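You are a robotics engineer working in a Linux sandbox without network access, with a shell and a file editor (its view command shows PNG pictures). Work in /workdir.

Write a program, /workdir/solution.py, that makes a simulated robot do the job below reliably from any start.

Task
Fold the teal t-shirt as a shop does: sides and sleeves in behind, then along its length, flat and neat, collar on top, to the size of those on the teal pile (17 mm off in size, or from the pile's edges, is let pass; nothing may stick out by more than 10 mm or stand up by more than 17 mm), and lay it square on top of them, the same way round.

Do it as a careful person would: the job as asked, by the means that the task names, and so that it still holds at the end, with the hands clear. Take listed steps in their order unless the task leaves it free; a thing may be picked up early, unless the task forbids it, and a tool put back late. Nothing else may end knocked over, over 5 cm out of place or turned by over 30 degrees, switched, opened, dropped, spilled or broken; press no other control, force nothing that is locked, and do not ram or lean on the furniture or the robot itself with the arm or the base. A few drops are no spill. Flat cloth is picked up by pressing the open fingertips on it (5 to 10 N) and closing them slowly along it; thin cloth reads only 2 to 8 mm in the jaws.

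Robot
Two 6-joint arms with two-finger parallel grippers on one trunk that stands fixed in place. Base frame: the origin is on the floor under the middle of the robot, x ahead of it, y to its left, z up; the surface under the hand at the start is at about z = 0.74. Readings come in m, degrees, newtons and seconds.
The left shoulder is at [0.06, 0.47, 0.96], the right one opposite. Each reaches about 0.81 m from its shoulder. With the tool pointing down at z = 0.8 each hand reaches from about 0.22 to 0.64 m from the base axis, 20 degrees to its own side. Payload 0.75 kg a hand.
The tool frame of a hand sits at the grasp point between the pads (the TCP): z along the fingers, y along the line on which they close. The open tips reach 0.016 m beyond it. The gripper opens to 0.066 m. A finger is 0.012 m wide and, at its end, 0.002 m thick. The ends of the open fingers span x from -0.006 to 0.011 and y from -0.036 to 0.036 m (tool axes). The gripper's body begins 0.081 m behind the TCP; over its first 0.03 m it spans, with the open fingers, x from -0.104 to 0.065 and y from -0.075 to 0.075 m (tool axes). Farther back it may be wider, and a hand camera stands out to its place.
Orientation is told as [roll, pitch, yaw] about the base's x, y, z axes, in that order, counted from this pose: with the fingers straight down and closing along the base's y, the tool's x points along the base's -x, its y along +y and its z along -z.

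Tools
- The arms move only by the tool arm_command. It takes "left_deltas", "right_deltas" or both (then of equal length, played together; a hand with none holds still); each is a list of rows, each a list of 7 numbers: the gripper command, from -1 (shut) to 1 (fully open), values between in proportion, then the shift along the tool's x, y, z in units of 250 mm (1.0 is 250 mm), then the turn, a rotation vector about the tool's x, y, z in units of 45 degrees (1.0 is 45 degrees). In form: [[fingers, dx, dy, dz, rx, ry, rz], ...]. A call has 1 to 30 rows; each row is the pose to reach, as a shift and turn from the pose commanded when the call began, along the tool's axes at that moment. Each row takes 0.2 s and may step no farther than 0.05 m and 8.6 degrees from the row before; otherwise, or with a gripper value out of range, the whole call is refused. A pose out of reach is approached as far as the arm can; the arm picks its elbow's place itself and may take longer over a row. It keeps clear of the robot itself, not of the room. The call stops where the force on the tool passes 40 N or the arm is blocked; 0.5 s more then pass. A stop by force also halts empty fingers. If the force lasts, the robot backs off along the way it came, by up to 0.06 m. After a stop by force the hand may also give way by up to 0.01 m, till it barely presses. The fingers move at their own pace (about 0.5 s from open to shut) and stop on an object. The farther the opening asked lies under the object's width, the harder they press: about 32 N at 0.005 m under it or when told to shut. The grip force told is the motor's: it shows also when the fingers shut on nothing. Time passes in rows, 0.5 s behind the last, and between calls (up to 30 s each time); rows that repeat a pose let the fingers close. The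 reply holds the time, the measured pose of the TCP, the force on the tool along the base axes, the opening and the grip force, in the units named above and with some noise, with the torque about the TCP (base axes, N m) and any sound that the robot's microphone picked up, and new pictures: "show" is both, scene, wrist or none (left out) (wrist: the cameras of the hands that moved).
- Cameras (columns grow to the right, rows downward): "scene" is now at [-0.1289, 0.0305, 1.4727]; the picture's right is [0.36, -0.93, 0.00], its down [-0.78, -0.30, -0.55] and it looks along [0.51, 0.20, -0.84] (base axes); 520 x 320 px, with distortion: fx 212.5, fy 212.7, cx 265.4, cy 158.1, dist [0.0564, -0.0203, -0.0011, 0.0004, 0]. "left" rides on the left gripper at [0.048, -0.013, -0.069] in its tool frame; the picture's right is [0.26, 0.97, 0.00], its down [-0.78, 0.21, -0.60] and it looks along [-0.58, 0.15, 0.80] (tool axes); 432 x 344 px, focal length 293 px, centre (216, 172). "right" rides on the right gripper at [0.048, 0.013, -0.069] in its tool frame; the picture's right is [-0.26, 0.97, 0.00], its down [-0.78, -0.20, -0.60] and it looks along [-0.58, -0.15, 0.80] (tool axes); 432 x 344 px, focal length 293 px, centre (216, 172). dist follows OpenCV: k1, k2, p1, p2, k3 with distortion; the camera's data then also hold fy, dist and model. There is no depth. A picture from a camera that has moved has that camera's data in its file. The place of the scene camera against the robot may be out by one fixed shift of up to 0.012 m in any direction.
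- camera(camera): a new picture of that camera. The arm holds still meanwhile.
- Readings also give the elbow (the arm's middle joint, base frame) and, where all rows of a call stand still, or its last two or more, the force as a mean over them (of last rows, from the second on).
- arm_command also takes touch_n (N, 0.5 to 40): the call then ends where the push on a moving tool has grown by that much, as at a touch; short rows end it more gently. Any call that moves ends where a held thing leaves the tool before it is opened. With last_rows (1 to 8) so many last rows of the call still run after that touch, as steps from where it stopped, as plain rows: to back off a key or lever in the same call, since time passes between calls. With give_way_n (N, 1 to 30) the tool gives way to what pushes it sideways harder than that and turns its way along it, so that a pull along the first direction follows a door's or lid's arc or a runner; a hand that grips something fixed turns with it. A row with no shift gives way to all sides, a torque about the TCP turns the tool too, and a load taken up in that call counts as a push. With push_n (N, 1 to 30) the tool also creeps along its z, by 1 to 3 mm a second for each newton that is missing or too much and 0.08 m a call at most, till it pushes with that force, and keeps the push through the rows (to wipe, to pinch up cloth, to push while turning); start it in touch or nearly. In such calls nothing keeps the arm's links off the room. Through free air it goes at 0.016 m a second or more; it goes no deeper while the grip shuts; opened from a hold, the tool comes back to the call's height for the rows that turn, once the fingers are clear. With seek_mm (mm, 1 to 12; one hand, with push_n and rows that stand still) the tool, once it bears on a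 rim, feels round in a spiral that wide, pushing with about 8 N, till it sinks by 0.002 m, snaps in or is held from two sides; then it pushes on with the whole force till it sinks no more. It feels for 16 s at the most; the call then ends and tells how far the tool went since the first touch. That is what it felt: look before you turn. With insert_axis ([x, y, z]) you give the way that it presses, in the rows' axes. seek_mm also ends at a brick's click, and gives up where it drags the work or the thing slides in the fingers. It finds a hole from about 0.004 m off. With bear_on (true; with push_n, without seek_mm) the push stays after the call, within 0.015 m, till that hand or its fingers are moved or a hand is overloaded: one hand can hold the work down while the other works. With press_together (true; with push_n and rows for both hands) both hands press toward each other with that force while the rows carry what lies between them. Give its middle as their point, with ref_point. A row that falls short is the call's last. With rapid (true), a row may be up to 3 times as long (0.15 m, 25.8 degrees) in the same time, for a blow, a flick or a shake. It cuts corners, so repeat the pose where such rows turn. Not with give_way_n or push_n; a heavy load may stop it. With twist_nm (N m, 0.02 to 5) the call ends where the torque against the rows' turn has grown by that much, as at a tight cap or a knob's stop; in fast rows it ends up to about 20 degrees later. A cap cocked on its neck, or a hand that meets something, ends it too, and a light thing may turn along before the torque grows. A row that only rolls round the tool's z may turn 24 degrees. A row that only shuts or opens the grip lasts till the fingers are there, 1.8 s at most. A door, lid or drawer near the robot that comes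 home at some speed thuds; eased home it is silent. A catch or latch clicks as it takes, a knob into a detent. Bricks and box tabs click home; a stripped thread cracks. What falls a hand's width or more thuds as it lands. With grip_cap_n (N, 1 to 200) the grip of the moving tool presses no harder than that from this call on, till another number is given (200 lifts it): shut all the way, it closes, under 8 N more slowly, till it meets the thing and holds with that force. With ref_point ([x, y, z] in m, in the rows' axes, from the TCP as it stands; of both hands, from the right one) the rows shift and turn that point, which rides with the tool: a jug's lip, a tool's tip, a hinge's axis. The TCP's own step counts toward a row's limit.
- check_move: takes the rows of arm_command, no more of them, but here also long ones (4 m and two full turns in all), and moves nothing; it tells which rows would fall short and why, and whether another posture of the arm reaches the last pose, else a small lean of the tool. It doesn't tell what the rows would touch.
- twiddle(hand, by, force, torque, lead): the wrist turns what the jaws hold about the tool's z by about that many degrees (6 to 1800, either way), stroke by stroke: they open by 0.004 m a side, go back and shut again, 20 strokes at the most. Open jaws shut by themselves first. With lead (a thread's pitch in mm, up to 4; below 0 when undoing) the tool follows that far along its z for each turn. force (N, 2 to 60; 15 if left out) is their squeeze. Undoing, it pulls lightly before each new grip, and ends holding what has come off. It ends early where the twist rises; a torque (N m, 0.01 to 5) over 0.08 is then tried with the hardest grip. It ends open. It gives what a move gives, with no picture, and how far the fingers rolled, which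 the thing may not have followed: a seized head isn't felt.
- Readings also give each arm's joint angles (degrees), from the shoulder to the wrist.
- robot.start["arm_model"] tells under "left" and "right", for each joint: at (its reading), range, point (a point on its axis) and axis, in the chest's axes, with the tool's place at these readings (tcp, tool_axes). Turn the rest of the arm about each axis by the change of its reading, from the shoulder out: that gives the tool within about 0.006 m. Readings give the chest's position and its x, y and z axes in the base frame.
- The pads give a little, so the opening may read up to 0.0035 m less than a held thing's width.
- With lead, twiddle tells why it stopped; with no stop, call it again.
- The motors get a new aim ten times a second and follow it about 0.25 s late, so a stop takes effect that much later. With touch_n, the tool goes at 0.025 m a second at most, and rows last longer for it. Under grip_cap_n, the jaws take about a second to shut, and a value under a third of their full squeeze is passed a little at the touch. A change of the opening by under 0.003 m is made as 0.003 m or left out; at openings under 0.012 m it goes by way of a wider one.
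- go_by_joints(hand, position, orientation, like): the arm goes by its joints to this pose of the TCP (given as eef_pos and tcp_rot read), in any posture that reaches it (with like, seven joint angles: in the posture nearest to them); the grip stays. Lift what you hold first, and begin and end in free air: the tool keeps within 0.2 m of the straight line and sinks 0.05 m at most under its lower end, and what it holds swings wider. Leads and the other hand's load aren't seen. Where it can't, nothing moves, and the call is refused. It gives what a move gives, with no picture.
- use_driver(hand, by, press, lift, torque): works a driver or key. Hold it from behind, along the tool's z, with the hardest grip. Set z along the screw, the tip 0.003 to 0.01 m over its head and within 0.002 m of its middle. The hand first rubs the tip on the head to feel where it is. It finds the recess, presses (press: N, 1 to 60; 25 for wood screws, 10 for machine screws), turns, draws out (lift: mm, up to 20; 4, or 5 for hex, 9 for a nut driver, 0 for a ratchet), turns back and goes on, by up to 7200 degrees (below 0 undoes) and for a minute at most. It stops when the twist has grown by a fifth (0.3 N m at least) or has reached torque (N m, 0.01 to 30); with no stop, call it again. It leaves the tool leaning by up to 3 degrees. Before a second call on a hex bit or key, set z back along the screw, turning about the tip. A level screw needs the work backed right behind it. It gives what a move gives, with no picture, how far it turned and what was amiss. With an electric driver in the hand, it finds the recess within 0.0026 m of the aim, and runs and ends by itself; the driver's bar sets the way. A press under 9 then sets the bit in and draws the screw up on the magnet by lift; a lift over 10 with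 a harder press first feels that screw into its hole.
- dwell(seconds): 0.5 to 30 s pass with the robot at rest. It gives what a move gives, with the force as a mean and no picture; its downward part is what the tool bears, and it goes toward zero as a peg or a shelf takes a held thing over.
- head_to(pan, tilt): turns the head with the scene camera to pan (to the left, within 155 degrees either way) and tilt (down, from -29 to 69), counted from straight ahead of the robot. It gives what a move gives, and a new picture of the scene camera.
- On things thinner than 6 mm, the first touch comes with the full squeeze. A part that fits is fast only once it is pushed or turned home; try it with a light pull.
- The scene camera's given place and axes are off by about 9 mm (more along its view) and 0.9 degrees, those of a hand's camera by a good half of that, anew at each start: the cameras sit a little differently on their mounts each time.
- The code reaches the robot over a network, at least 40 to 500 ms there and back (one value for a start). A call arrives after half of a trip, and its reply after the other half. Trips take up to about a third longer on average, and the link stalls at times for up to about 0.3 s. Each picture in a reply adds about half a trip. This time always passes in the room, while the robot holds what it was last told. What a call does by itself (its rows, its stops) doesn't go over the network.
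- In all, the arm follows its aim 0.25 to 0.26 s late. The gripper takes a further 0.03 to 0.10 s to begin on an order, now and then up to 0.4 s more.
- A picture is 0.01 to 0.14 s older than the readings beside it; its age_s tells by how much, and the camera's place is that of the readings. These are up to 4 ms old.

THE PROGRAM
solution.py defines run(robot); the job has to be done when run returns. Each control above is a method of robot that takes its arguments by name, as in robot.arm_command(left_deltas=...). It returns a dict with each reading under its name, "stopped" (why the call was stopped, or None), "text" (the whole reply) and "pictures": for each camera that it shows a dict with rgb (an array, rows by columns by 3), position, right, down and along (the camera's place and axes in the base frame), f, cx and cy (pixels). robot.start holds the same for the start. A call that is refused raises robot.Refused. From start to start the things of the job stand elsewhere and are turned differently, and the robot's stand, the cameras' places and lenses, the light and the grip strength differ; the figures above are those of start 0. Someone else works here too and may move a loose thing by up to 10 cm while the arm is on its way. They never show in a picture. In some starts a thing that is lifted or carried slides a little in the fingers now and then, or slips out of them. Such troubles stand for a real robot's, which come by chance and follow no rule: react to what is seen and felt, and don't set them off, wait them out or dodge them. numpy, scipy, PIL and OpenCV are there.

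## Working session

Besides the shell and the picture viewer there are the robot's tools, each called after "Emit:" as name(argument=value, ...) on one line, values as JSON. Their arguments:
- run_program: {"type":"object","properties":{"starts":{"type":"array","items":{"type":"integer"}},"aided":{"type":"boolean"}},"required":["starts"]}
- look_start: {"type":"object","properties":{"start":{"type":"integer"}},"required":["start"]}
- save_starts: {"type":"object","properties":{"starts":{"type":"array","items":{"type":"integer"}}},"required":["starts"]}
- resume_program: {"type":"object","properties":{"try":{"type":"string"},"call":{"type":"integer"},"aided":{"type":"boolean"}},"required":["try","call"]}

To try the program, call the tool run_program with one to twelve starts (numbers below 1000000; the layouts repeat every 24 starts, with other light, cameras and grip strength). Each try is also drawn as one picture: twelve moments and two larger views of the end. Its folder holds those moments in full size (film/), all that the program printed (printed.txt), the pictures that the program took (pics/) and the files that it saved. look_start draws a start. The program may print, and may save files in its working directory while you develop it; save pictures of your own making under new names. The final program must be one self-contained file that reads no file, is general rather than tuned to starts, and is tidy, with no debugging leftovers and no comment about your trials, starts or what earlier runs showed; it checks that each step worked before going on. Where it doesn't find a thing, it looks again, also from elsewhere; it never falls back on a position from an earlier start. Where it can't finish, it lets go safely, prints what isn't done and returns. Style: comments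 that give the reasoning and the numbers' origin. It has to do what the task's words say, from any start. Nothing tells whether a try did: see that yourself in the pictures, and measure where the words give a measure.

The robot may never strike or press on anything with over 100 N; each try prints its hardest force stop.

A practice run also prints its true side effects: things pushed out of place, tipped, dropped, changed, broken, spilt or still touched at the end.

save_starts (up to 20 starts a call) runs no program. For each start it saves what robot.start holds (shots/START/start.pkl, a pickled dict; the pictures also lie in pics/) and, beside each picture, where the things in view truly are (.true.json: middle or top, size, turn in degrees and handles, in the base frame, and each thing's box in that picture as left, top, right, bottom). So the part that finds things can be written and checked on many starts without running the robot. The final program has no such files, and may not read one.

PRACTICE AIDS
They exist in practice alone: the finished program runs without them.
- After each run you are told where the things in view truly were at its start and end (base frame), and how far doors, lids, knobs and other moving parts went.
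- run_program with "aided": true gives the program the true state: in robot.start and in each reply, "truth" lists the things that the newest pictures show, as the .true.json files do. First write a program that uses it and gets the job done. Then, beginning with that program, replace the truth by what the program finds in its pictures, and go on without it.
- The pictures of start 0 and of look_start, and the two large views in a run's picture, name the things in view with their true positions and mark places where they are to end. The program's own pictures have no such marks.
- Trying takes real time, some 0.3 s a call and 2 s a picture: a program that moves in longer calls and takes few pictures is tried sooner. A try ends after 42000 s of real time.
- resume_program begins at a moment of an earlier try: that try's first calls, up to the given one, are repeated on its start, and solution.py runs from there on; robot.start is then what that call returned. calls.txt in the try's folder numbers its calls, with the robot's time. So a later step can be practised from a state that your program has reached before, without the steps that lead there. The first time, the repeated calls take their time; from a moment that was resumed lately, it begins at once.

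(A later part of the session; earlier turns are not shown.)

```bash
cd /workdir && cat src/b_vision.py
```

```text
# ---------------------------------------------------------------- pictures

class View:
    """A picture with its camera, corrected by a turn and a shift in the camera's own axes."""

    def __init__(self, picture, correction=np.zeros(6)):
        self.picture = picture
        self.rgb = np.asarray(picture['rgb'], np.float32)
        axes = np.column_stack([picture['right'], picture['down'], picture['along']])
        self.eye = np.array(picture['position']) + axes @ correction[3:]
        self.axes = axes @ Rotation.from_rotvec(correction[:3]).as_matrix()

    def pixels(self, points):
        p = self.picture
        local = (points - self.eye) @ self.axes
        depth = np.maximum(local[..., 2], 1e-3)
        x, y = np.clip(local[..., 0] / depth, -2, 2), np.clip(local[..., 1] / depth, -2, 2)
        k1, k2, p1, p2, k3 = p.get('dist', (0, 0, 0, 0, 0))
        r2 = x * x + y * y
        radial = np.maximum(1 + r2 * (k1 + r2 * (k2 + r2 * k3)), 0.8)
        u = x * radial + 2 * p1 * x * y + p2 * (r2 + 2 * x * x)
        v = y * radial + 2 * p2 * x * y + p1 * (r2 + 2 * y * y)
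        return np.stack([u * p['f'] + p['cx'], v * p.get('fy', p['f']) + p['cy']], -1)

    def colours(self, grid, height):
        """The picture laid out on a grid of (x, y) places at this height; black where it ends."""
        points = np.concatenate([grid, np.full(grid.shape[:2] + (1,), TABLE + height)], -1)
        at = self.pixels(points).astype(np.float32)
        return cv2.remap(self.rgb, at[..., 0], at[..., 1], cv2.INTER_LINEAR)

    def patches(self, grid, height, without=None):
        """The outlines of the teal patches on a grid, as (x, y) points, largest first.

        What the solid with the corners `without` covers in the picture is left out.
        """
        cell = grid[1, 0, 0] - grid[0, 0, 0]
        teal = tealness(self.colours(grid, height))
        if without is not None:
            rays = without - self.eye
            cover = self.eye[:2] + rays[:, :2] * ((TABLE + height - self.eye[2]) / rays[:, 2:])
            cells = np.round((cover - grid[0, 0]) / cell).astype(np.int32)[:, ::-1]
            cv2.fillConvexPoly(teal, cv2.convexHull(np.ascontiguousarray(cells)), -1.0)
        sure = cv2.morphologyEx((teal > 0.07).astype(np.uint8), cv2.MORPH_OPEN, np.ones((3, 3)))
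        # The edge lies half way from wood to cloth; the grey robot does too, so only next to sure cloth.
        mask = (cv2.dilate(sure, np.ones((5, 5))) > 0) & (teal > -0.03)
        contours, _ = cv2.findContours(mask.astype(np.uint8), cv2.RETR_EXTERNAL, cv2.CHAIN_APPROX_NONE)
        contours = sorted(contours, key=cv2.contourArea, reverse=True)
        return [grid[c[:, 0, 1], c[:, 0, 0]] for c in contours if cv2.contourArea(c) * cell ** 2 > 1e-4]


def grid_round(centre, reach, cell):
    """Places (x, y) in rows and columns, out to reach on each side of centre."""
    xs, ys = (np.arange(c - r, c + r, cell) for c, r in zip(centre, np.broadcast_to(reach, 2)))
    return np.stack(np.meshgrid(xs, ys, indexing='ij'), -1)


def tealness(rgb):
    """About +0.2 on the cloth, -0.25 on wood and 0 on the robot, in light and in shadow."""
    return (np.minimum(rgb[..., 1], rgb[..., 2]) - rgb[..., 0]) / (rgb.sum(-1) + 10)


def area(outline):
    return cv2.contourArea(cv2.convexHull(outline.astype(np.float32)))


def farthest(points, way, band=0.002):
    """The middle of the points that lie farthest along a direction."""
    along = points @ way
    return points[along >= along.max() - band].mean(0)


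def edge(outline, outward, middle, reach):
    """A point on the outline's straight edge and its normal, from the stretch within reach of middle."""
    along = left_of(outward)
    places = (outline - middle) @ along
    rim = [farthest(outline[near], outward, 0.001) for near in
           (np.abs(places - place) < 0.003 for place in np.arange(-reach, reach, 0.005)) if near.any()]
    if len(rim) < 8:
        raise Trouble('an edge of the shirt is not in view')
    x, y = ((np.array(rim) - middle) @ np.column_stack([along, outward])).T
    slope, offset = siegelslopes(y, x)          # by medians first, so a hand before the edge does no harm
    close = np.abs(y - offset - slope * x) <= max(0.005, np.median(np.abs(y - offset - slope * x)))
    slope, offset = np.polyfit(x[close], y[close], 1)
    return middle + offset * outward, unit(outward - slope * along)


def white_hills(view, outline, height):
    """The places (4 mm2 each) of each print of white hills, 55 cm2 in size, that lies within an outline."""
    grid = grid_round((outline.min(0) + outline.max(0)) / 2, np.ptp(outline, axis=0) / 2 + 0.05, 0.002)
    inside = np.zeros(grid.shape[:2], np.uint8)
    cells = np.round((outline - grid[0, 0]) / 0.002).astype(np.int32)[:, ::-1]
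    cv2.fillConvexPoly(inside, cv2.convexHull(np.ascontiguousarray(cells)), 1)
    rgb = view.colours(grid, height)
    # In blue light the white is twice as bright as the cloth, the wood and the print's yellow.
    cloth, white = np.percentile(rgb[inside > 0, 2], (50, 97))
    _, labels = cv2.connectedComponents((rgb[..., 2] > (cloth + white) / 2).astype(np.uint8))
    sizes = np.bincount(labels[inside > 0])
    found = [grid[(labels == label) & (tealness(rgb) < 0.09)] for label in np.flatnonzero(sizes > 600) if label]
    return [hills for hills in found if 800 < len(hills) < 2000]


def visible_tip(pose):
    """The last 5 mm of the fingers are too thin for the scene camera; their middle lies at tool x = 2.5 mm."""
    return pose.tip + pose.axes @ np.array([0.0025, 0.0, -0.005])


def fingertip_pixel(view, empty, pose):
    """Where the shut fingers end in a scene picture, or None; empty is that picture without the hands."""
    expected, behind = view.pixels(np.array([visible_tip(pose), pose.tip - 0.03 * pose.axes[:, 2]]))
    pointing = unit(expected - behind)
    offsets = np.stack(np.meshgrid(*[np.arange(-16, 16, 0.2)] * 2), -1)
    at = (expected + offsets).astype(np.float32)
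    now, before = (cv2.remap(v.rgb, at[..., 0], at[..., 1], cv2.INTER_LINEAR) for v in (view, empty))
    if np.mean(tealness(before) < -0.05) < 0.9:
        return None
    ratio = now[..., 0] / (before[..., 0] + 1)
    # Half way from the wood's brightness to the black fingers'.
    dark = ratio < (np.percentile(ratio, 75) + np.percentile(ratio, 3)) / 2
    count, labels, stats, _ = cv2.connectedComponentsWithStats(dark.astype(np.uint8))
    if count < 2 or np.percentile(ratio, 3) > 0.55:
        return None
    end = farthest(offsets[labels == 1 + np.argmax(stats[1:, cv2.CC_STAT_AREA])], pointing, 0.8)
    return expected + end if np.abs(end).max() < 13 else None


def scene_correction(picture, tips, pixels):
    """The camera's turn and shift that bring the fingertips to their pixels.

    The residuals are weighed by what is stated of them: the arms read to about a pixel, and the
    camera is off by about 0.9 degrees and, with its fixed shift, by about 12 mm.
    """
    spread = np.array([math.radians(0.7)] * 3 + [0.009] * 3)

    def residuals(scaled):
        return np.append(View(picture, scaled * spread).pixels(tips) - pixels, scaled)
    return least_squares(residuals, np.zeros(6), loss='soft_l1', f_scale=2.0).x * spread


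def wrist_correction(pictures, pose):
    """The hand camera's shift across its view that puts the shut fingertips at their peak in its pictures."""
    # The fingers ride with the camera, so they alone are dark in every picture.
    bright = cv2.GaussianBlur(np.max([np.asarray(p['rgb'], np.float32).max(-1) for p in pictures], 0), (0, 0), 1.0)
    view = View(pictures[-1])
    peak = pose.tip + 0.0085 * pose.axes[:, 0]      # the corner of the fingers' end that faces the camera
    expected = view.pixels(peak)
    u, v = np.round(expected).astype(int)
    window = bright[v - 60:v + 70, u - 70:u + 70].astype(np.uint8)
    dark = cv2.threshold(window, 0, 1, cv2.THRESH_BINARY_INV | cv2.THRESH_OTSU)[1]
    _, labels, stats, _ = cv2.connectedComponentsWithStats(dark)
    rows, columns = np.nonzero(labels == 1 + np.argmax(stats[1:, cv2.CC_STAT_AREA]))
    found = farthest(np.column_stack([columns + u - 70, rows + v - 60]), np.array([0, -1]), 2)
    depth = (peak - view.eye) @ view.axes[:, 2]
    return np.array([0, 0, 0, *((expected - found) * depth / view.picture['f']), 0])
```

```bash
cd /workdir && sed -n 1,270p src/c_job.py
```

```text
# ---------------------------------------------------------------- the job

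PILE_WIDTH, PILE_LENGTH, PILE_HEIGHT = 0.189, 0.229, 0.062
HALF_BODY, SHIRT_LENGTH = 0.1625, 0.44

# A corner to pinch: where the scene camera sees it, the direction in which it is the outermost bit,
# the way from it to the middle of the grip, the direction of the outer finger, how the hand stands,
# the height of its outline, the most that the jaws may read, and whether it is a rounded right angle.
Corner = namedtuple('Corner', 'place outward inset outer yaw pitch roll opening height thickest shape',
                    defaults=[0.0, 0.0, 0.04, 0.004, 0.02, 'pointed'])


class Frame(namedtuple('Frame', 'origin along')):
    """A level frame; `across` points to the left of `along`."""

    @property
    def across(self):
        return left_of(self.along)

    def at(self, along, across):
        return self.origin + along * self.along + across * self.across

    def of(self, points):
        return (np.asarray(points)[..., :2] - self.origin) @ np.column_stack([self.along, self.across])

    def turn_to(self, other):
        return wrap(heading(other.along) - heading(self.along))

    def toward(self, other, share):
        return Frame(self.origin + (other.origin - self.origin) * share,
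                     direction(heading(self.along) + self.turn_to(other) * share))


# Where both hands reach the pile's near edge, and also a folded shirt that lies beyond it.
BENCH = Frame(np.array([0.345, 0.0]), direction(0))


def print_frame(hills):
    """The frame of a folded shirt, toward its collar, by its print.

    On the pile's shirts the hills lie 50 mm behind the middle. They taper toward the collar, and
    their long axis is 1.9 degrees off the shirt's width.
    """
    middle = hills.mean(0)
    up = np.linalg.svd(hills - middle, full_matrices=False)[2][1]
    along = direction(heading(up * np.sign(np.sum(((hills - middle) @ up) ** 3))) + 1.9)
    return Frame(middle + 0.05 * along, along)


def pile_corners(pile, margin=0.0):
    return np.array([pile.at(a * (PILE_LENGTH / 2 + margin), b * (PILE_WIDTH / 2 + margin)) for a in (-1, 1) for b in (-1, 1)])


class Job:
    def __init__(self, robot):
        self.robot = robot
        self.arms = Arms(robot)
        self.correction = {camera: np.zeros(6) for camera in ('scene', *HANDS)}
        self.pile = self.home = None
        self.laid = None        # once the shirt lies on the pile: the pile's frame within that of the shirt's print

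    # ---- looking

    def view(self, camera):
        return View(self.arms.reading['pictures'][camera], self.correction[camera])

    def look_down(self, place, height):
        """The right hand's view from 0.38 m straight above; the hand is turned round, as its camera looks ahead."""
        axes = pitched(bearing('right', place) - 150, -37)
        camera = axes @ np.array([0.048, 0.013, -0.069 - TIP])
        station = {'right': Pose(over(place, height + 0.38) - camera, axes, OPEN)}
        self.arms.move(station, station, show='wrist')
        return self.view('right')

    def stand_back(self, *before, hands=HANDS):
        """Takes the hands up and aside, where they hide neither the shirt nor the pile."""
        aside = {h: Pose(np.array([0.3, 0.45 * SIDE[h], 1.12]), pitched(-20 * SIDE[h], 25), OPEN) for h in hands}
        if self.arms.move(*before, aside, show='scene'):
            return
        for hand in hands:
            self.arms.free(hand, aside[hand])
        self.arms.move(aside, show='scene')

    def shirt(self, height=0.005):
        """The shirt's outline in the newest scene picture."""
        pile = np.array([over(corner, z) for corner in pile_corners(self.pile, 0.02) for z in (0, PILE_HEIGHT)])
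        patches = self.view('scene').patches(grid_round((0.56, -0.2), (0.36, 0.65), 0.002), height, pile)
        if not patches or area(patches[0]) < 0.008:
            raise Trouble('the shirt is not in view')
        return patches[0]

    def calibrate(self):
        """Finds how the cameras sit, by showing them the shut fingertips at places all over the table."""
        self.stand_back()
        self.arms.reading = self.robot.head_to(pan=-15, tilt=47)
        empty = self.view('scene')
        tips, pixels, close_ups = [], [], {hand: [] for hand in HANDS}
        for places in (((0.27, 0.22), (0.27, -0.15)), ((0.42, 0.2), (0.45, -0.2)), ((0.58, 0.15), (0.6, -0.2)),
                       ((0.55, 0.03), (0.66, -0.42)), ((0.27, 0.05), (0.6, -0.6))):
            station = {h: reaching(h, over(place, 0.12), pitched(-70 * SIDE[h], 30), gap=0.0)
                       for h, place in zip(HANDS, places)}
            self.arms.move(station, station, show='both')
            for hand in HANDS:
                close_ups[hand].append(self.arms.reading['pictures'][hand])
                pixel = fingertip_pixel(self.view('scene'), empty, self.arms.pose(hand))
                if pixel is not None:
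                    tips.append(visible_tip(self.arms.pose(hand)))
                    pixels.append(pixel)
        if tips:
            self.correction['scene'] = scene_correction(empty.picture, np.array(tips), np.array(pixels))
        for hand in HANDS:
            self.correction[hand] = wrist_correction(close_ups[hand], self.arms.pose(hand))
        self.stand_back()

    def folded(self, height, near=None):
        """The frame of the folded shirt nearest to a place, or else of the one that is best centred on its print."""
        view = self.view('scene')
        found = [(print_frame(hills), outline.mean(0) if near is None else near)
                 for outline in view.patches(grid_round((0.5, -0.2), (0.36, 0.65), 0.002), height) if area(outline) > 0.015
                 for hills in white_hills(view, outline, height)]
        found = [(np.linalg.norm(frame.origin - place), frame) for frame, place in found]
        if not found or min(found)[0] > 0.15:
            raise Trouble('no folded shirt with its print on top is in view')
        return min(found)[1]

    def find_pile(self, near=None):
        if self.laid is None:
            self.pile = self.folded(PILE_HEIGHT - 0.003, near)
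        else:
            top = self.folded(PILE_HEIGHT + 0.018, near)
            self.pile = Frame(top.at(*self.laid.origin), direction(heading(top.along) + heading(self.laid.along)))

    # ---- gripping

    def grip_axes(self, hand, corner, place, roll):
        return leaned(level(hand, over(place, 0.002), corner.yaw, abs(corner.pitch)), corner.outer, roll)

    def corner_close_up(self, hand, corner):
        """The corner as the hand's own camera sees it, or None."""
        window = 0.05 if corner.shape == 'rounded' else 0.035
        patches = self.view(hand).patches(grid_round(corner.place, 0.07, 0.001), corner.height)
        if corner.shape == 'rounded':
            inside = tuple(corner.place - 0.03 * corner.outward)
            patches = sorted(patches, key=lambda p: cv2.pointPolygonTest(p.astype(np.float32), inside, True))[-1:]
        near = [p[np.linalg.norm(p - corner.place, axis=1) < window] for p in patches]
        if not any(len(p) for p in near):
            return None
        near = np.concatenate(near)
        if corner.shape == 'straight':
            offsets = Frame(corner.place, corner.outward).of(near)
            offsets = offsets[np.abs(offsets[:, 1]) < 0.008]
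            found = corner.place + max(offsets[:, 0], default=window) * corner.outward
        elif corner.shape == 'rounded':
            sides = [direction(heading(corner.outward) + turn) for turn in (-45, 45)]
            found = sum((near @ side).max() * side for side in sides)
        else:
            found = farthest(near, corner.outward)
        return found if np.linalg.norm(found - corner.place) < window - 0.004 else None

    def pinch(self, corners, hover=0.035, via=()):
        """Pinches corners off the table, {hand: Corner}; a hand that misses aims anew."""
        arms = self.arms
        corners = dict(corners)
        for attempt, extra_roll in enumerate((0, 4, -3, 7)):
            axes = {h: self.grip_axes(h, c, c.place + c.inset, c.roll + extra_roll) for h, c in corners.items()}

            def above(height, gap=None):
                return {h: Pose(over(c.place + c.inset, height), axes[h], gap) for h, c in corners.items()}
            arms.move(*([*via, above(hover + 0.04, OPEN)] if attempt == 0 else []), above(hover + 0.007, OPEN), show='wrist')
            for hand, corner in corners.items():
                found = self.corner_close_up(hand, corner)
                if found is None:
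                    raise Trouble('a corner is not where it was seen')
                corners[hand] = corner._replace(place=found)
            # The soft joints trail their aim by millimetres: take that out on the way down, twice.
            for height in (0.024, 0.011):
                station = {}
                for hand, corner in corners.items():
                    trail = arms.tip(hand) - arms.aim[hand].tip
                    lead = axes[hand][:2, 2] * 0.008
                    station[hand] = Pose(over(corner.place + corner.inset - lead, height) - 0.9 * trail, axes[hand], corner.opening)
                arms.move(station, show='wrist' if height < 0.02 else 'none')
            # Press, then close along the table; a hair's shift in each row keeps it to its 0.2 s.
            closing = [{h: Pose(p.tip + 0.0006 * (i % 2 == 0) * p.axes[:, 0], p.axes, share * p.gap) for h, p in station.items()}
                       for i, share in enumerate((0.6, 0.2, 0, 0, 0))]
            arms.move(*[station] * 3, *closing, push_n=min(5 + 2 * attempt, 8), show='both')
            for hand, corner in list(corners.items()):
                if not arms.holds(hand):
                    corners[hand] = corner._replace(inset=corner.inset - 0.003 * corner.outer)
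                elif arms.reading[hand + '_finger_gap'] > corner.thickest and attempt < 2:
                    corners[hand] = corner._replace(inset=corner.inset + 0.004 * corner.outer)
                else:
                    del corners[hand]
            if not corners:
                return
            arms.move({h: Pose(arms.aim[h].tip + 0.012 * UP, arms.aim[h].axes, 0.02) for h in corners})
        raise Trouble('the cloth does not come into the fingers')

    def carry(self, *stations, **options):
        """Moves with cloth in the hands and checks that it is still there."""
        done = self.arms.move(*stations, **options)
        if not all(self.arms.holds(hand) for hand in stations[0]):
            raise Trouble('the cloth slipped out of the fingers')
        if not done:
            raise Trouble('a move was cut short')

    def against_trail(self, station):
        """The station, aimed beyond by as much as the soft joints now trail their aim."""
        return {h: reaching(h, p.tip - 0.9 * (self.arms.tip(h) - self.arms.aim[h].tip), p.axes, gap=p.gap)
                for h, p in station.items()}

    def let_go(self, *sweeps):
        """Opens a little, brushes each hand's pinched end flat by its sweep, and stands back."""
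        held = [(hand, self.arms.aim[hand], sweep) for hand, sweep in zip(HANDS, sweeps)]
        self.stand_back(*({h: reaching(h, p.tip + np.append(sweep * share + [0, aside * SIDE[h]], rise), p.axes, gap=gap)
                           for h, p, sweep in held}
                          for share, rise, aside, gap in ((0, 0.001, 0, 0.012), (0.5, 0.002, 0, 0.025), (1, 0.004, 0, None),
                                                          (1, 0.07, 0, None), (1, 0.14, 0.06, None))))

    # ---- the steps

    def spread(self, ways=(140, -100)):
        """Lifts the heap by its outermost bits, shakes it out and draws it onto the table."""
        heap = self.shirt(0.01)
        corners = {}
        for hand, outward in zip(HANDS, map(direction, ways)):
            place = farthest(heap, outward)
            inward = unit(heap.mean(0) - place)
            yaw = bearing(hand, place)
            corners[hand] = Corner(place, outward, 0.018 * inward, -inward, yaw, pitch=14, opening=0.055)
        self.pinch(corners, hover=0.06)

        def apart(x, half, height, pitch, yaw=50, y=0.0, turn=0):
            return {h: reaching(h, over((x, y) + SIDE[h] * half * direction(90 + turn), height),
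                                pitched(turn - SIDE[h] * yaw, pitch)) for h in HANDS}
        off = {h: Pose(self.arms.tip(h) + [0, 0.01 * SIDE[h], 0.09], self.arms.aim[h].axes) for h in HANDS}
        self.carry(off, apart(0.458, 0.18, 0.42, 50), apart(0.458, 0.216, 0.42, 50))
        shakes = [apart(0.458, 0.206, 0.5, 50), apart(0.458, 0.186, 0.36, 50)] * 2
        self.carry(*shakes, apart(0.458, 0.206, 0.42, 50), apart(0.458, 0.216, 0.42, 50), step=0.149, turn=25, rapid=True)
        self.carry(apart(0.635, 0.214, 0.33, 58, 35, 0.012, -12), apart(0.393, 0.218, 0.055, 20, 50, 0.063, -12),
                   apart(0.315, 0.219, 0.017, 15, 50, 0.08, -12))
        self.let_go(np.zeros(2), np.zeros(2))

    def lay_crosswise(self):
        """Hangs the shirt by one side's cuff and hem corner and draws it face down across the table."""
        outline = self.shirt()
        hem_left, hem_right = farthest(outline, direction(28)), farthest(outline, direction(-52))
        if abs(np.linalg.norm(hem_left - hem_right) - 2 * HALF_BODY) > 0.03:
            raise Trouble('the shirt did not come open')
        leftward = unit(hem_left - hem_right)
        ahead = -left_of(leftward)
        outward = unit(farthest(outline, -leftward) - (hem_right - 0.22 * ahead + 0.05 * leftward))
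        cuff = farthest(outline, outward)
        self.pinch({'left': Corner(cuff, outward, -P['cuff'] * outward, outward, bearing('left', cuff), pitch=14,
                                   opening=0.034, thickest=0.0045),
                    'right': Corner(hem_right, unit(ahead - leftward), 0.007 * leftward - 0.014 * ahead, -leftward, 20)},
                   via=[{'left': reaching('left', over((0.30, 0.0), 0.16), pitched(-60), 15),
                         'right': reaching('right', over((0.52, -0.2), 0.16), pitched(25), 15)}])

        def hanging(x, height, lean=0, hem_ahead=0.0, hem_lower=0.083, twist=0, span=P['span']):
            half = math.sqrt(span ** 2 - hem_lower ** 2) / 2
            return {'left': reaching('left', over((x, 0.01 + half), height), pitched(twist - 75), lean),
                    'right': reaching('right', over((x + hem_ahead, 0.01 - half), height - hem_lower), pitched(-60), lean)}
        off = {h: Pose(self.arms.tip(h) + 0.055 * UP, self.arms.aim[h].axes) for h in HANDS}
        rising = {'left': reaching('left', over((0.31, 0.03), 0.24), pitched(-66), 25),
                  'right': reaching('right', over((0.56, -0.14), 0.18), pitched(0), 25)}
        self.carry(off, rising, hanging(0.46, 0.40, 25, 0.03), hanging(0.50, 0.52, 45), step=0.045, show='scene')
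        # A twist of the cuff lets the shoulders swing open where they still lie over the back.
        self.carry(hanging(0.50, 0.52, 45, twist=80), hanging(0.50, 0.52, 45), show='scene')
```

```bash
cd /workdir && sed -n 270,520p src/c_job.py; cat src/z_dev.py; cat exp/n2.py
```

```text
        self.carry(hanging(0.50, 0.52, 45, twist=80), hanging(0.50, 0.52, 45), show='scene')
        self.carry(hanging(0.70, 0.51, 60), hanging(0.70, 0.47, 60), step=0.04, show='scene')
        self.carry(hanging(0.48, 0.33, 25, 0.015, 0.08, span=P['span2']), hanging(0.25, 0.19, 0, 0.025, 0.072, span=0.32), step=0.04, show='scene')

    def fold_near_side(self):
        """Lays the side that still hangs from the hands over onto the shirt's back."""
        middle = (self.arms.tip('left') + self.arms.tip('right'))[:2] / 2
        point, normal = edge(self.shirt(), np.array([1.0, 0.0]), middle + [0.22, -0.06], 0.08)
        frame = Frame(point - HALF_BODY * normal, -left_of(normal))
        along = frame.of(middle)[0]
        fold, cuff, hem = 0.097, 0.225, 0.142

        def sides(at_cuff, at_hem):
            return {'left': reaching('left', over(frame.at(along - 0.1575, at_cuff[0]), at_cuff[1]), pitched(-90)),
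                    'right': reaching('right', over(frame.at(along + 0.1575, at_hem[0]), at_hem[1]), pitched(-80))}
        self.carry(sides((-fold - 0.02, cuff - fold), (-fold - 0.005, hem - fold + 0.005)),
                   sides((-fold + 0.04, 0.8 * (cuff - fold)), (-fold + 0.015, hem - fold)),
                   sides((cuff - 2 * fold, 0.016), (hem - 2 * fold, 0.014)), step=0.03, show='both')
        self.let_go(0.012 * frame.across, 0.012 * frame.across)

    def press(self, stations, push, step):
        """Presses the fingertips on the shirt and slides them through the stations; the table is slippery."""
        def raised(station):
            return {h: reaching(h, p.tip + 0.09 * UP, p.axes, gap=p.gap) for h, p in station.items()}
        done = (self.arms.move(raised(stations[0]), stations[0])
                and self.arms.move(*[stations[0]] * 9, *stations[1:], stations[-1], step=step, push_n=push, show='both'))
        self.stand_back(raised({h: self.arms.aim[h] for h in stations[0]}), hands=tuple(stations[0]))
        return done

    def body_frame(self, outline):
        """The frame of the crosswise shirt, from its far side seam, with the origin at the collar; and its length."""
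        hem = farthest(outline, direction(-45))
        point, normal = edge(outline, np.array([1.0, 0.0]), hem + [0, 0.11], 0.09)
        frame = Frame(point - HALF_BODY * normal, -left_of(normal))
        ends = frame.of(outline)[:, 0]
        return Frame(frame.at(ends.min(), 0), frame.along), np.ptp(ends)

    def smooth(self):
        """Pulls out the pleat that hanging leaves at the armpit, and brings the far sleeve within reach."""
        frame, length = self.body_frame(self.shirt())
        goal = Frame(np.array([0.352, 0.345]), direction(-90))

        def pressed(frame, length):
            return {'left': Pose(over(frame.at(0.055, 0.01), 0.014), pitched(-50), 0.0),
                    'right': Pose(over(frame.at(length - 0.06, 0.01), 0.014), pitched(50), 0.0)}
        self.press([pressed(frame, length), pressed(goal, SHIRT_LENGTH + P['pull'])], 6, 0.015)

    def near_fold_frame(self):
        outline = self.shirt()
        middle = (outline.min(0) + outline.max(0)) / 2
        point, normal = edge(outline, np.array([-1.0, 0.0]), middle, 0.18)
        return outline, Frame(point - normal * PILE_WIDTH / 2, left_of(normal))

    def fold_far_side(self):
        """Folds the far side and its sleeve in, so that a strip as wide as the pile is left."""
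        outline, frame = self.near_fold_frame()
        along, across = frame.along, frame.across
        to_cuff, to_hem = unit(across - 0.35 * along), unit(across + along)
        hem_part = outline[frame.of(outline)[:, 0] > 0.1]
        yaw = heading(along)
        self.pinch({'left': Corner(farthest(outline, to_cuff), to_cuff, -P['fcuff'] * to_cuff, to_cuff, yaw + 20, roll=3,
                                   opening=0.034, thickest=0.0045),
                    'right': Corner(farthest(hem_part, to_hem), to_hem, -0.007 * across - 0.014 * along, across, yaw, roll=2)})
        _, frame = self.near_fold_frame()
        (cuff_along, cuff), (hem_along, hem) = (frame.of(self.arms.tip(hand)) for hand in HANDS)
        # The strip tapers a little, so that its hem half will lie hidden under its collar half.
        cuff_end, hem_fold = 2 * P['fold'] - cuff, P['hemfold']
        hem_end = 2 * hem_fold - hem

        def sides(at_cuff, at_hem, twist, lean):
            return {'left': reaching('left', over(frame.at(cuff_along, at_cuff[0]), at_cuff[1]),
                                     leaned(pitched(yaw + twist), -across, lean)),
                    'right': reaching('right', over(frame.at(hem_along, at_hem[0]), at_hem[1]), leaned(pitched(yaw), -across, lean))}
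        self.carry(sides((cuff - 0.04, 0.055), (hem - 0.012, 0.035), 15, 0), sides((hem_fold, 0.11), (hem_fold + 0.005, 0.072), 0, 0),
                   sides((cuff_end + 0.06, 0.08), (hem_end + 0.025, 0.058), -10, P['flean'] / 2), step=0.035)
        self.carry(self.against_trail(sides((cuff_end, P['fhigh']), (hem_end, 0.015), -15, P['flean'])), step=0.03, show='both')
        self.let_go(-P['fsweep'] * unit(across + 0.3 * along), -0.02 * across)

    def rectangle(self, along, reach, height=0.006):
        """The folded shirt's frame, length and width; along is roughly its long direction."""
        outline = self.shirt(height)
        middle = outline.mean(0)
        (left, left_normal), (right, right_normal) = (edge(outline, side * left_of(along), middle, reach) for side in (1, -1))
        frame = Frame((left + right) / 2, -left_of(unit(left_normal - right_normal)))
        ends = frame.of(outline)[:, 0]
        return (Frame(frame.at((ends.min() + ends.max()) / 2, 0), frame.along), np.ptp(ends),
                (left - right) @ frame.across)

    def fold_length(self):
        """Lays the hem half over the sleeves, so that they stay in when the shirt is turned over."""
        outline = self.shirt()
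        frame, length, width = self.rectangle(direction(-90), 0.17)
        # The left hand reaches only the near corner, and only aslant; pitched, it also clears the right one.
        yaw = {hand: heading(frame.along) + 90 - 35 * SIDE[hand] for hand in HANDS}
        corners = {}
        for hand, pitch in zip(HANDS, (26, 0)):
            aside = -SIDE[hand] * frame.across
            corners[hand] = Corner(farthest(outline, unit(frame.along + aside)), unit(frame.along + aside),
                                   -P['bite'] * frame.along - P['lat'] * aside, direction(yaw[hand] - 90), yaw[hand], pitch, roll=2)
        self.pinch(corners, via=[{h: Pose(over(c.place + [0, 0.1 * SIDE[h]], 0.16), pitched(c.yaw, c.pitch)) for h, c in corners.items()}])
        left, right = (frame.of(self.arms.tip(hand)) for hand in HANDS)
        start, (askew, half) = (left + right) / 2, (right - left) / 2
        say('GRIPS', left, right, length, width)

        def hem(frame, along, height, slope, lean):
            """The grip that is nearer the hem's edge leads in the cloth's own direction, or the strip would hang askew."""
            ahead, up = askew * direction(slope)
            return {h: reaching(h, over(frame.at(along - SIDE[h] * ahead, -SIDE[h] * (half + 0.003)), height - SIDE[h] * up),
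                                leaned(pitched(yaw[h], pitch), -SIDE[h] * frame.along, turn))
                    for h, pitch, turn in zip(HANDS, (P['lpitch'], 0), lean)}
        # The hands share too little room for the whole fold, so they first draw the strip toward them.
        frame = Frame(frame.at(*start), frame.along)
        self.carry(hem(frame, 0.02, 0.1, 50, (25, 12)), step=0.035)
        self.carry(self.against_trail(hem(frame, P['back'], 0.225, 75, (42, 12))), step=0.035, show='both')
        outline = self.shirt()
        tips = frame.at(frame.of(outline)[:, 0].min(), 0)
        sides = [edge(outline, side * frame.across, tips + 0.085 * frame.along, 0.045)[0] for side in (1, -1)]
        middle = (sides[0] + sides[1]) / 2
        along = unit((self.arms.tip('left') + self.arms.tip('right'))[:2] / 2 - middle)
        collar = Frame(middle - 0.085 * along, along)
        say('COLLAR', short(collar), np.linalg.norm(sides[0] - sides[1]), [collar.of(self.arms.tip(h)) for h in HANDS])
        self.carry(hem(collar, P['short'] + 0.17, 0.22, 90, (36, 12)), hem(collar, P['short'] + 0.05, 0.095, 120, (26, 12)), step=0.04, show='both')
        self.carry(self.against_trail(hem(collar, P['short'], 0.032, 170, (22, 14))), step=0.03, show='both')
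        say('END', [collar.of(self.arms.tip(h)) for h in HANDS], [self.arms.tip(h)[2] for h in HANDS])
        self.let_go(-P['sweep'] * along, -P['sweep'] * along)

    def slide(self, way, height, push, hands=HANDS, behind=0.0, skew=0, part=0.012):
        """Presses shut fingers on a thing and slides it through the frames of way.

        Two hands stand side by side, this far behind its middle and askew by this angle. They lean
        apart, so pressing brings their tips together; parting them by as much keeps cloth taut.
        """
        frames = [a.toward(b, share) for a, b in zip(way, way[1:]) for share in np.arange(0, 1, 0.2)] + [way[-1]]
        pair = len(hands) - 1
        stations = []
        for i, frame in enumerate(frames):
            yaw, half = heading(frame.along) + skew, 0.065 + part * min(1, i / 2)
            stations.append({h: reaching(h, over(frame.at(-behind, 0) + pair * SIDE[h] * half * direction(yaw + 90), height),
                                         pitched(yaw), 18 * pair, 0.0) for h in hands})
        return self.press(stations, push, 0.03)

    def make_room(self):
        """Slides the pile aside where it stands in the way of the hem."""
        overlap = pile_corners(self.pile)[:, 1].max() + 0.36
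        if overlap > 0:
            goal = Frame(self.pile.origin - [0, overlap + 0.015], self.pile.along)
            self.slide([self.pile, goal], PILE_HEIGHT + 0.012, 10, ('right',))
            self.find_pile(goal.origin)

    def packet(self, along):
        return self.rectangle(along, 0.08, 0.015)

    def stage(self):
        """Turns the folded shirt's collar end toward the robot and slides it out beyond the bench."""
        turned, goal = (Frame(BENCH.at(ahead, 0), BENCH.along) for ahead in (0.135, 0.275))
        self.slide([self.packet(direction(-90))[0], turned], 0.03, 4, behind=0.0, skew=40)
        self.slide([self.packet(direction(5))[0], goal], 0.03, 4, behind=0.02, part=0.006)

    def fetch_pile(self):
        """Slides the pile onto the bench."""
        self.find_pile(self.pile.origin)
        way = [Frame(np.array(place), self.pile.along) for place in ((0.365, -0.28), (0.36, -0.165))]
        self.slide([self.pile, *way], PILE_HEIGHT + 0.012, 10, ('right',))
        self.find_pile(way[-1].origin)
        self.slide([self.pile, Frame(BENCH.at(0, -0.12), BENCH.along), BENCH], PILE_HEIGHT + 0.012, 6)
        self.find_pile(BENCH.origin)

    def turn_onto_pile(self, base=PILE_HEIGHT):
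        """Takes the folded shirt by both shoulders, hem and all, and lays it face up on the pile."""
        arms, pile = self.arms, self.pile if base else BENCH
        shirt, length, _ = self.packet(BENCH.along)

        def holding(frame, half, height, lean=0):
            return {h: reaching(h, over(frame.at(0, half * SIDE[h]), height),
                                leaned(pitched(heading(frame.along) + 90 * SIDE[h], -16), frame.along, lean)) for h in HANDS}
        goal = Frame(pile.at(PILE_LENGTH / 2, 0), pile.along)
        corners = {h: Corner(shirt.at(-length / 2, 0.09 * SIDE[h]), unit(SIDE[h] * shirt.across - shirt.along),
                             P['cbite'] * shirt.along - P['clat'] * SIDE[h] * shirt.across, -shirt.along, heading(shirt.along) + 90 * SIDE[h],
                             pitch=-14, roll=4, opening=P['copen'], height=0.008, shape='rounded') for h in HANDS}
        end = Frame(shirt.at(-0.09, 0), shirt.along)
        self.pinch(corners, hover=0.075, via=[holding(end, 0.12, 0.22), holding(end, 0.075, 0.14)])
        left, right = (arms.tip(hand)[:2] for hand in HANDS)
        start, half = Frame((left + right) / 2, -left_of(unit(left - right))), np.linalg.norm(left - right) / 2

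        def at(along, height, lean=0):
            return holding(Frame(goal.at(along, 0), goal.along), half + 0.003, base + height, lean)
        self.carry(holding(start, half, 0.08), at(0.0, 0.16), step=0.04, show='both')
        self.carry(at(-0.12, 0.21), at(-0.25, 0.215), at(-0.19, 0.16, 5), at(-0.115, 0.09, 12), show='both')
        self.carry(self.against_trail(at(-P['cend'], 0.028, P['clean'])), step=0.025, show='both')
        self.let_go(P['csweep'] * goal.along, P['csweep'] * goal.along)
        if base:
            top = self.folded(PILE_HEIGHT + 0.018, pile.origin)
            self.laid = Frame(top.of(pile.origin), direction(top.turn_to(pile)))

    def shove(self, hand, goal):
        """Pushes the pile's lowest shirt toward goal with both open fingertips; False if no side can be reached.

        Pressing on top would slide the folded shirt off; pushed from below, it rides along.
        """
        pile = self.pile
        way = goal.origin - pile.origin
        side = max((-90, 0, 90), key=lambda side: way @ direction(heading(pile.toward(goal, 0.5).along) + side))
        depth, breadth = (PILE_WIDTH / 2, PILE_LENGTH / 2) if side else (PILE_LENGTH / 2, PILE_WIDTH / 2)
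        ahead = way @ direction(heading(pile.toward(goal, 0.5).along) + side)
        if ahead < 0.008:
            return False
        # It follows the fingers up to 25 degrees askew and round a bend of 0.13 m radius.
        stroke = min(ahead, 0.25)
        turn = np.clip(pile.turn_to(goal) * stroke / ahead, *np.degrees([-stroke / 0.13, stroke / 0.13]))
        push = Frame(pile.origin, direction(heading(pile.along) + side + turn / 2))
        skew = np.clip(push.of(goal.origin)[1] / ahead, -0.47, 0.47)
        end = Frame(push.at(stroke, skew * stroke), direction(heading(pile.along) + turn))
        # The line of the push has to pass the middle by the bend's curvature times (0.1 m) squared.
        offset = np.clip(-depth * skew - 0.01 * math.radians(turn) / stroke, 0.045 - breadth, breadth - 0.045)

        def station(share, clear=0.0, height=0.012):
            frame = pile.toward(end, share)
            yaw = heading(frame.along) + side
            return {hand: Pose(over(Frame(frame.origin, direction(yaw)).at(-depth - clear, offset), height), pitched(yaw, 24), OPEN)}
        for pose in (station(0, 0.04, 0.15)[hand], station(0, 0.04)[hand], station(1)[hand]):
            if (slack(hand, pose.tip, pose.axes) < 0 or abs(twist(hand, pose)) > 165
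                    or np.linalg.norm((pose.tip - SHOULDER[hand])[:2]) < 0.22):
                say('NO WAY', side, pose.tip, slack(hand, pose.tip, pose.axes), twist(hand, pose))
                return False
        done = (self.arms.move(station(0, 0.04, 0.15), station(0, 0.04, 0.02))
                and self.arms.move(*map(station, (0, 0.25, 0.5, 0.75, 1, 1)), step=0.02, turn=5))
        last = self.arms.aim[hand]
        back = np.append(-0.03 * direction(heading(end.along) + side), 0.005)
        self.stand_back(*({hand: last._replace(tip=last.tip + back + rise * UP)} for rise in (0, 0.15)), hands=(hand,))
        self.find_pile(end.origin)
        say('SHOVE', side, short(end), short(self.pile))
        return done

    def return_pile(self):
        """Pushes the pile back to its place; the left hand brings it to where the right one gets behind it."""
        if self.pile.origin[1] > -0.1:
            self.shove('left', Frame(self.pile.origin * [1, 0] + [0, -0.195], self.pile.along))
        for _ in range(6):
            if np.linalg.norm(self.home.origin - self.pile.origin) < 0.012 or not self.shove('right', self.home):
                break
        if np.linalg.norm(self.home.origin - self.pile.origin) > 0.04 or abs(self.pile.turn_to(self.home)) > 25:
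            raise Trouble('the pile is not back in its place')

# ======================= development harness (not part of the final program)
import inspect, pickle, time, os
LOGF = open('log.txt', 'w')
def say(*a): print(*[np.round(x, 4).tolist() if isinstance(x, np.ndarray) else x for x in a], file=LOGF, flush=True)
def things(r):
    t = r.get('truth'); return (t['things'] if isinstance(t, dict) else t) or []
def true_shirt(r):
    t = [x for x in things(r) if x['name'] == 'teal t-shirt']; return t[0] if t else None
def variant(batch):
    for k in range(100):
        try: os.close(os.open(f'/tmp/variant_{batch}_{k}', os.O_CREAT | os.O_EXCL)); return k
        except FileExistsError: pass
class Tap:
    def __init__(s, robot):
        s.r = robot; s.start = robot.start; s.Refused = robot.Refused; s.t0 = time.time(); s.log = [('start', dict(robot.start), None)]; s.notes = []
    def __getattr__(s, name):
        def call(**kw):
            f = inspect.currentframe().f_back; names = []; arms = None
            while f and f.f_code.co_name not in ('run', 'core_run'):
                if f.f_code.co_name == 'move': arms = f.f_locals.get('self'); rows = f.f_locals['rows']; last = f.f_locals['last']
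                elif not f.f_code.co_name.startswith(('<', 'wrapped')): names.append(f.f_code.co_name)
                f = f.f_back
            r = getattr(s.r, name)(**kw)
            hs = [h for h in HANDS if h + '_deltas' in kw]
            tag = '.'.join(names[::-1]) + ('!' if 'push_n' in kw else '') + ' ' + ('both' if len(hs) == 2 else hs[0] if hs else name)
            s.log.append((tag, dict(r), {h: tuple(rows[h][last]) for h in hs} if arms else None))
            say(f"[{len(s.log)-1}] {tag} t={r.get('time_s')} real={time.time()-s.t0:.0f}", r.get('stopped') or '', [l for l in r['text'].split('\n') if 'reach' in l or 'sound' in l] or '')
            for h in hs:
                R = tool_axes(r[h + '_tcp_rot']); tip = np.array(r[h + '_eef_pos']) + TIP * R[:, 2]
                m = min(slack(h, p.tip, p.axes) for p in rows[h][1:])
                say('    ', h, 'tip', tip, r[h + '_tcp_rot'], 'err', np.round(1000 * (tip - rows[h][last].tip)).astype(int), 'F', r[h + '_contact_force'], 'gap', r[h + '_finger_gap'], f'!!slack {m:.3f}' if m < -0.002 else '', f"!!j7 {r[h+'_joint angles'][6]}" if abs(r[h+'_joint angles'][6])>168 else '')
            t = true_shirt(r)
            if t: say('     shirt', t['own_corners'], t['neck'], t['top_z'])
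            return r
        return call
    def save(s): pickle.dump(s.log, open('log.pkl', 'wb'))

import glob
def resumed(robot,run):
    for d in glob.glob(f'/workdir/runs/{run}_start*'):
        if f"t={robot.start['time_s']} " not in open(d+'/log.txt').read(): continue
        for i,(t,r,c) in enumerate(pickle.load(open(d+'/log.pkl','rb'))):
            if r['time_s']==robot.start['time_s'] and np.allclose(r['left_eef_pos'],robot.start['left_eef_pos'],atol=0.0006) and np.allclose(r['right_eef_pos'],robot.start['right_eef_pos'],atol=0.0006):
                j=Job(robot); j.correction,p=pickle.load(open(d+'/state.pkl','rb')); j.pile=Frame(*p)
                pickle.dump((j.correction,tuple(j.pile)),open('state.pkl','wb'))
                if c: j.arms.aim.update({h:Pose(*p) for h,p in c.items()})
                j.arms.reading=r
                return j,int(d.split('start')[-1]),t
def tell(j,tag=''):
    r=j.arms.reading; T=true_shirt(r); p=[x for x in things(r) if x['name'].startswith('fold') and x['centre'][2]>0.785]
    if T and p:
        f=Frame(np.array(p[0]['centre'][:2]),direction(p[0]['yaw']+90)); c=np.array(T['corners'])
        say('TELL',tag,p[0]['centre'],p[0]['yaw'],np.round(1000*np.c_[f.of(c),c[:,2]-0.802]).astype(int).tolist(),T['top_z'])
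def slabs(j,tag):
    S=sorted([x for x in things(j.arms.reading) if x['name'].startswith('fold')],key=lambda x:-x['centre'][2])
    say('SLABS',tag,[(x['centre'][0],x['centre'][1],x['yaw']+90) for x in S])
def scan(j,place,height=0.02,back=True):
    axes = pitched(bearing('right', place) - 150, -37)
    camera = axes @ np.array([0.048, 0.013, -0.069 - TIP]); side=np.append(axes[:2,1],0)
    for k in (-1,1):
        st={'right': Pose(over(place, height + 0.33) - camera+0.04*k*side+0.03*np.append(unit(axes[:2,0]),0)*-1, axes, OPEN)}
        j.arms.move(st,st,st,show='wrist')
    if back: j.stand_back()
def _spy(name):
    f=getattr(Job,name)
    def wrapped(self,*a,**k):
        r=f(self,*a,**k); say('  >',name,*[x for x in a if isinstance(x,str)],*([a[1].place] if name=='corner_close_up' else []),'->',short(r)); return r
    setattr(Job,name,wrapped)
def short(r):
    if isinstance(r,Frame): return f"F({r.origin[0]:.3f},{r.origin[1]:.3f},{heading(r.along):.1f})"
    if isinstance(r,tuple): return ' '.join(short(x) for x in r)
    return str(np.round(r,4)) if isinstance(r,(float,np.ndarray)) else str(r)
for n in ('corner_close_up','rectangle','body_frame','folded'): _spy(n)
def run(robot):
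    t=Tap(robot)
    try: job(t)
    except Trouble as e: say('TROUBLE',e); print('TROUBLE',e)
    finally: t.save()
P=dict(span=0.315,span2=0.315,cuff=0.006,pull=0.025,fold=0.0895,hemfold=0.072,flean=16,fcuff=0.006,fhigh=0.022,fsweep=0.035,bite=0.010,lat=0.014,lpitch=5,back=0.075,short=0.06,sweep=0.03,cbite=0.033,clat=0.024,copen=0.06,cend=0.058,clean=20,csweep=0.06)
def job(robot):
    j,s,t=resumed(robot,'044'); say('variant',s,P)
    j.stand_back()
    j.smooth(); j.fold_far_side(); scan(j,np.array([0.35,0.15]))
    j.fold_length(); scan(j,np.array([0.35,-0.03]))
    j.stage(); j.turn_onto_pile(0); scan(j,BENCH.origin)
```

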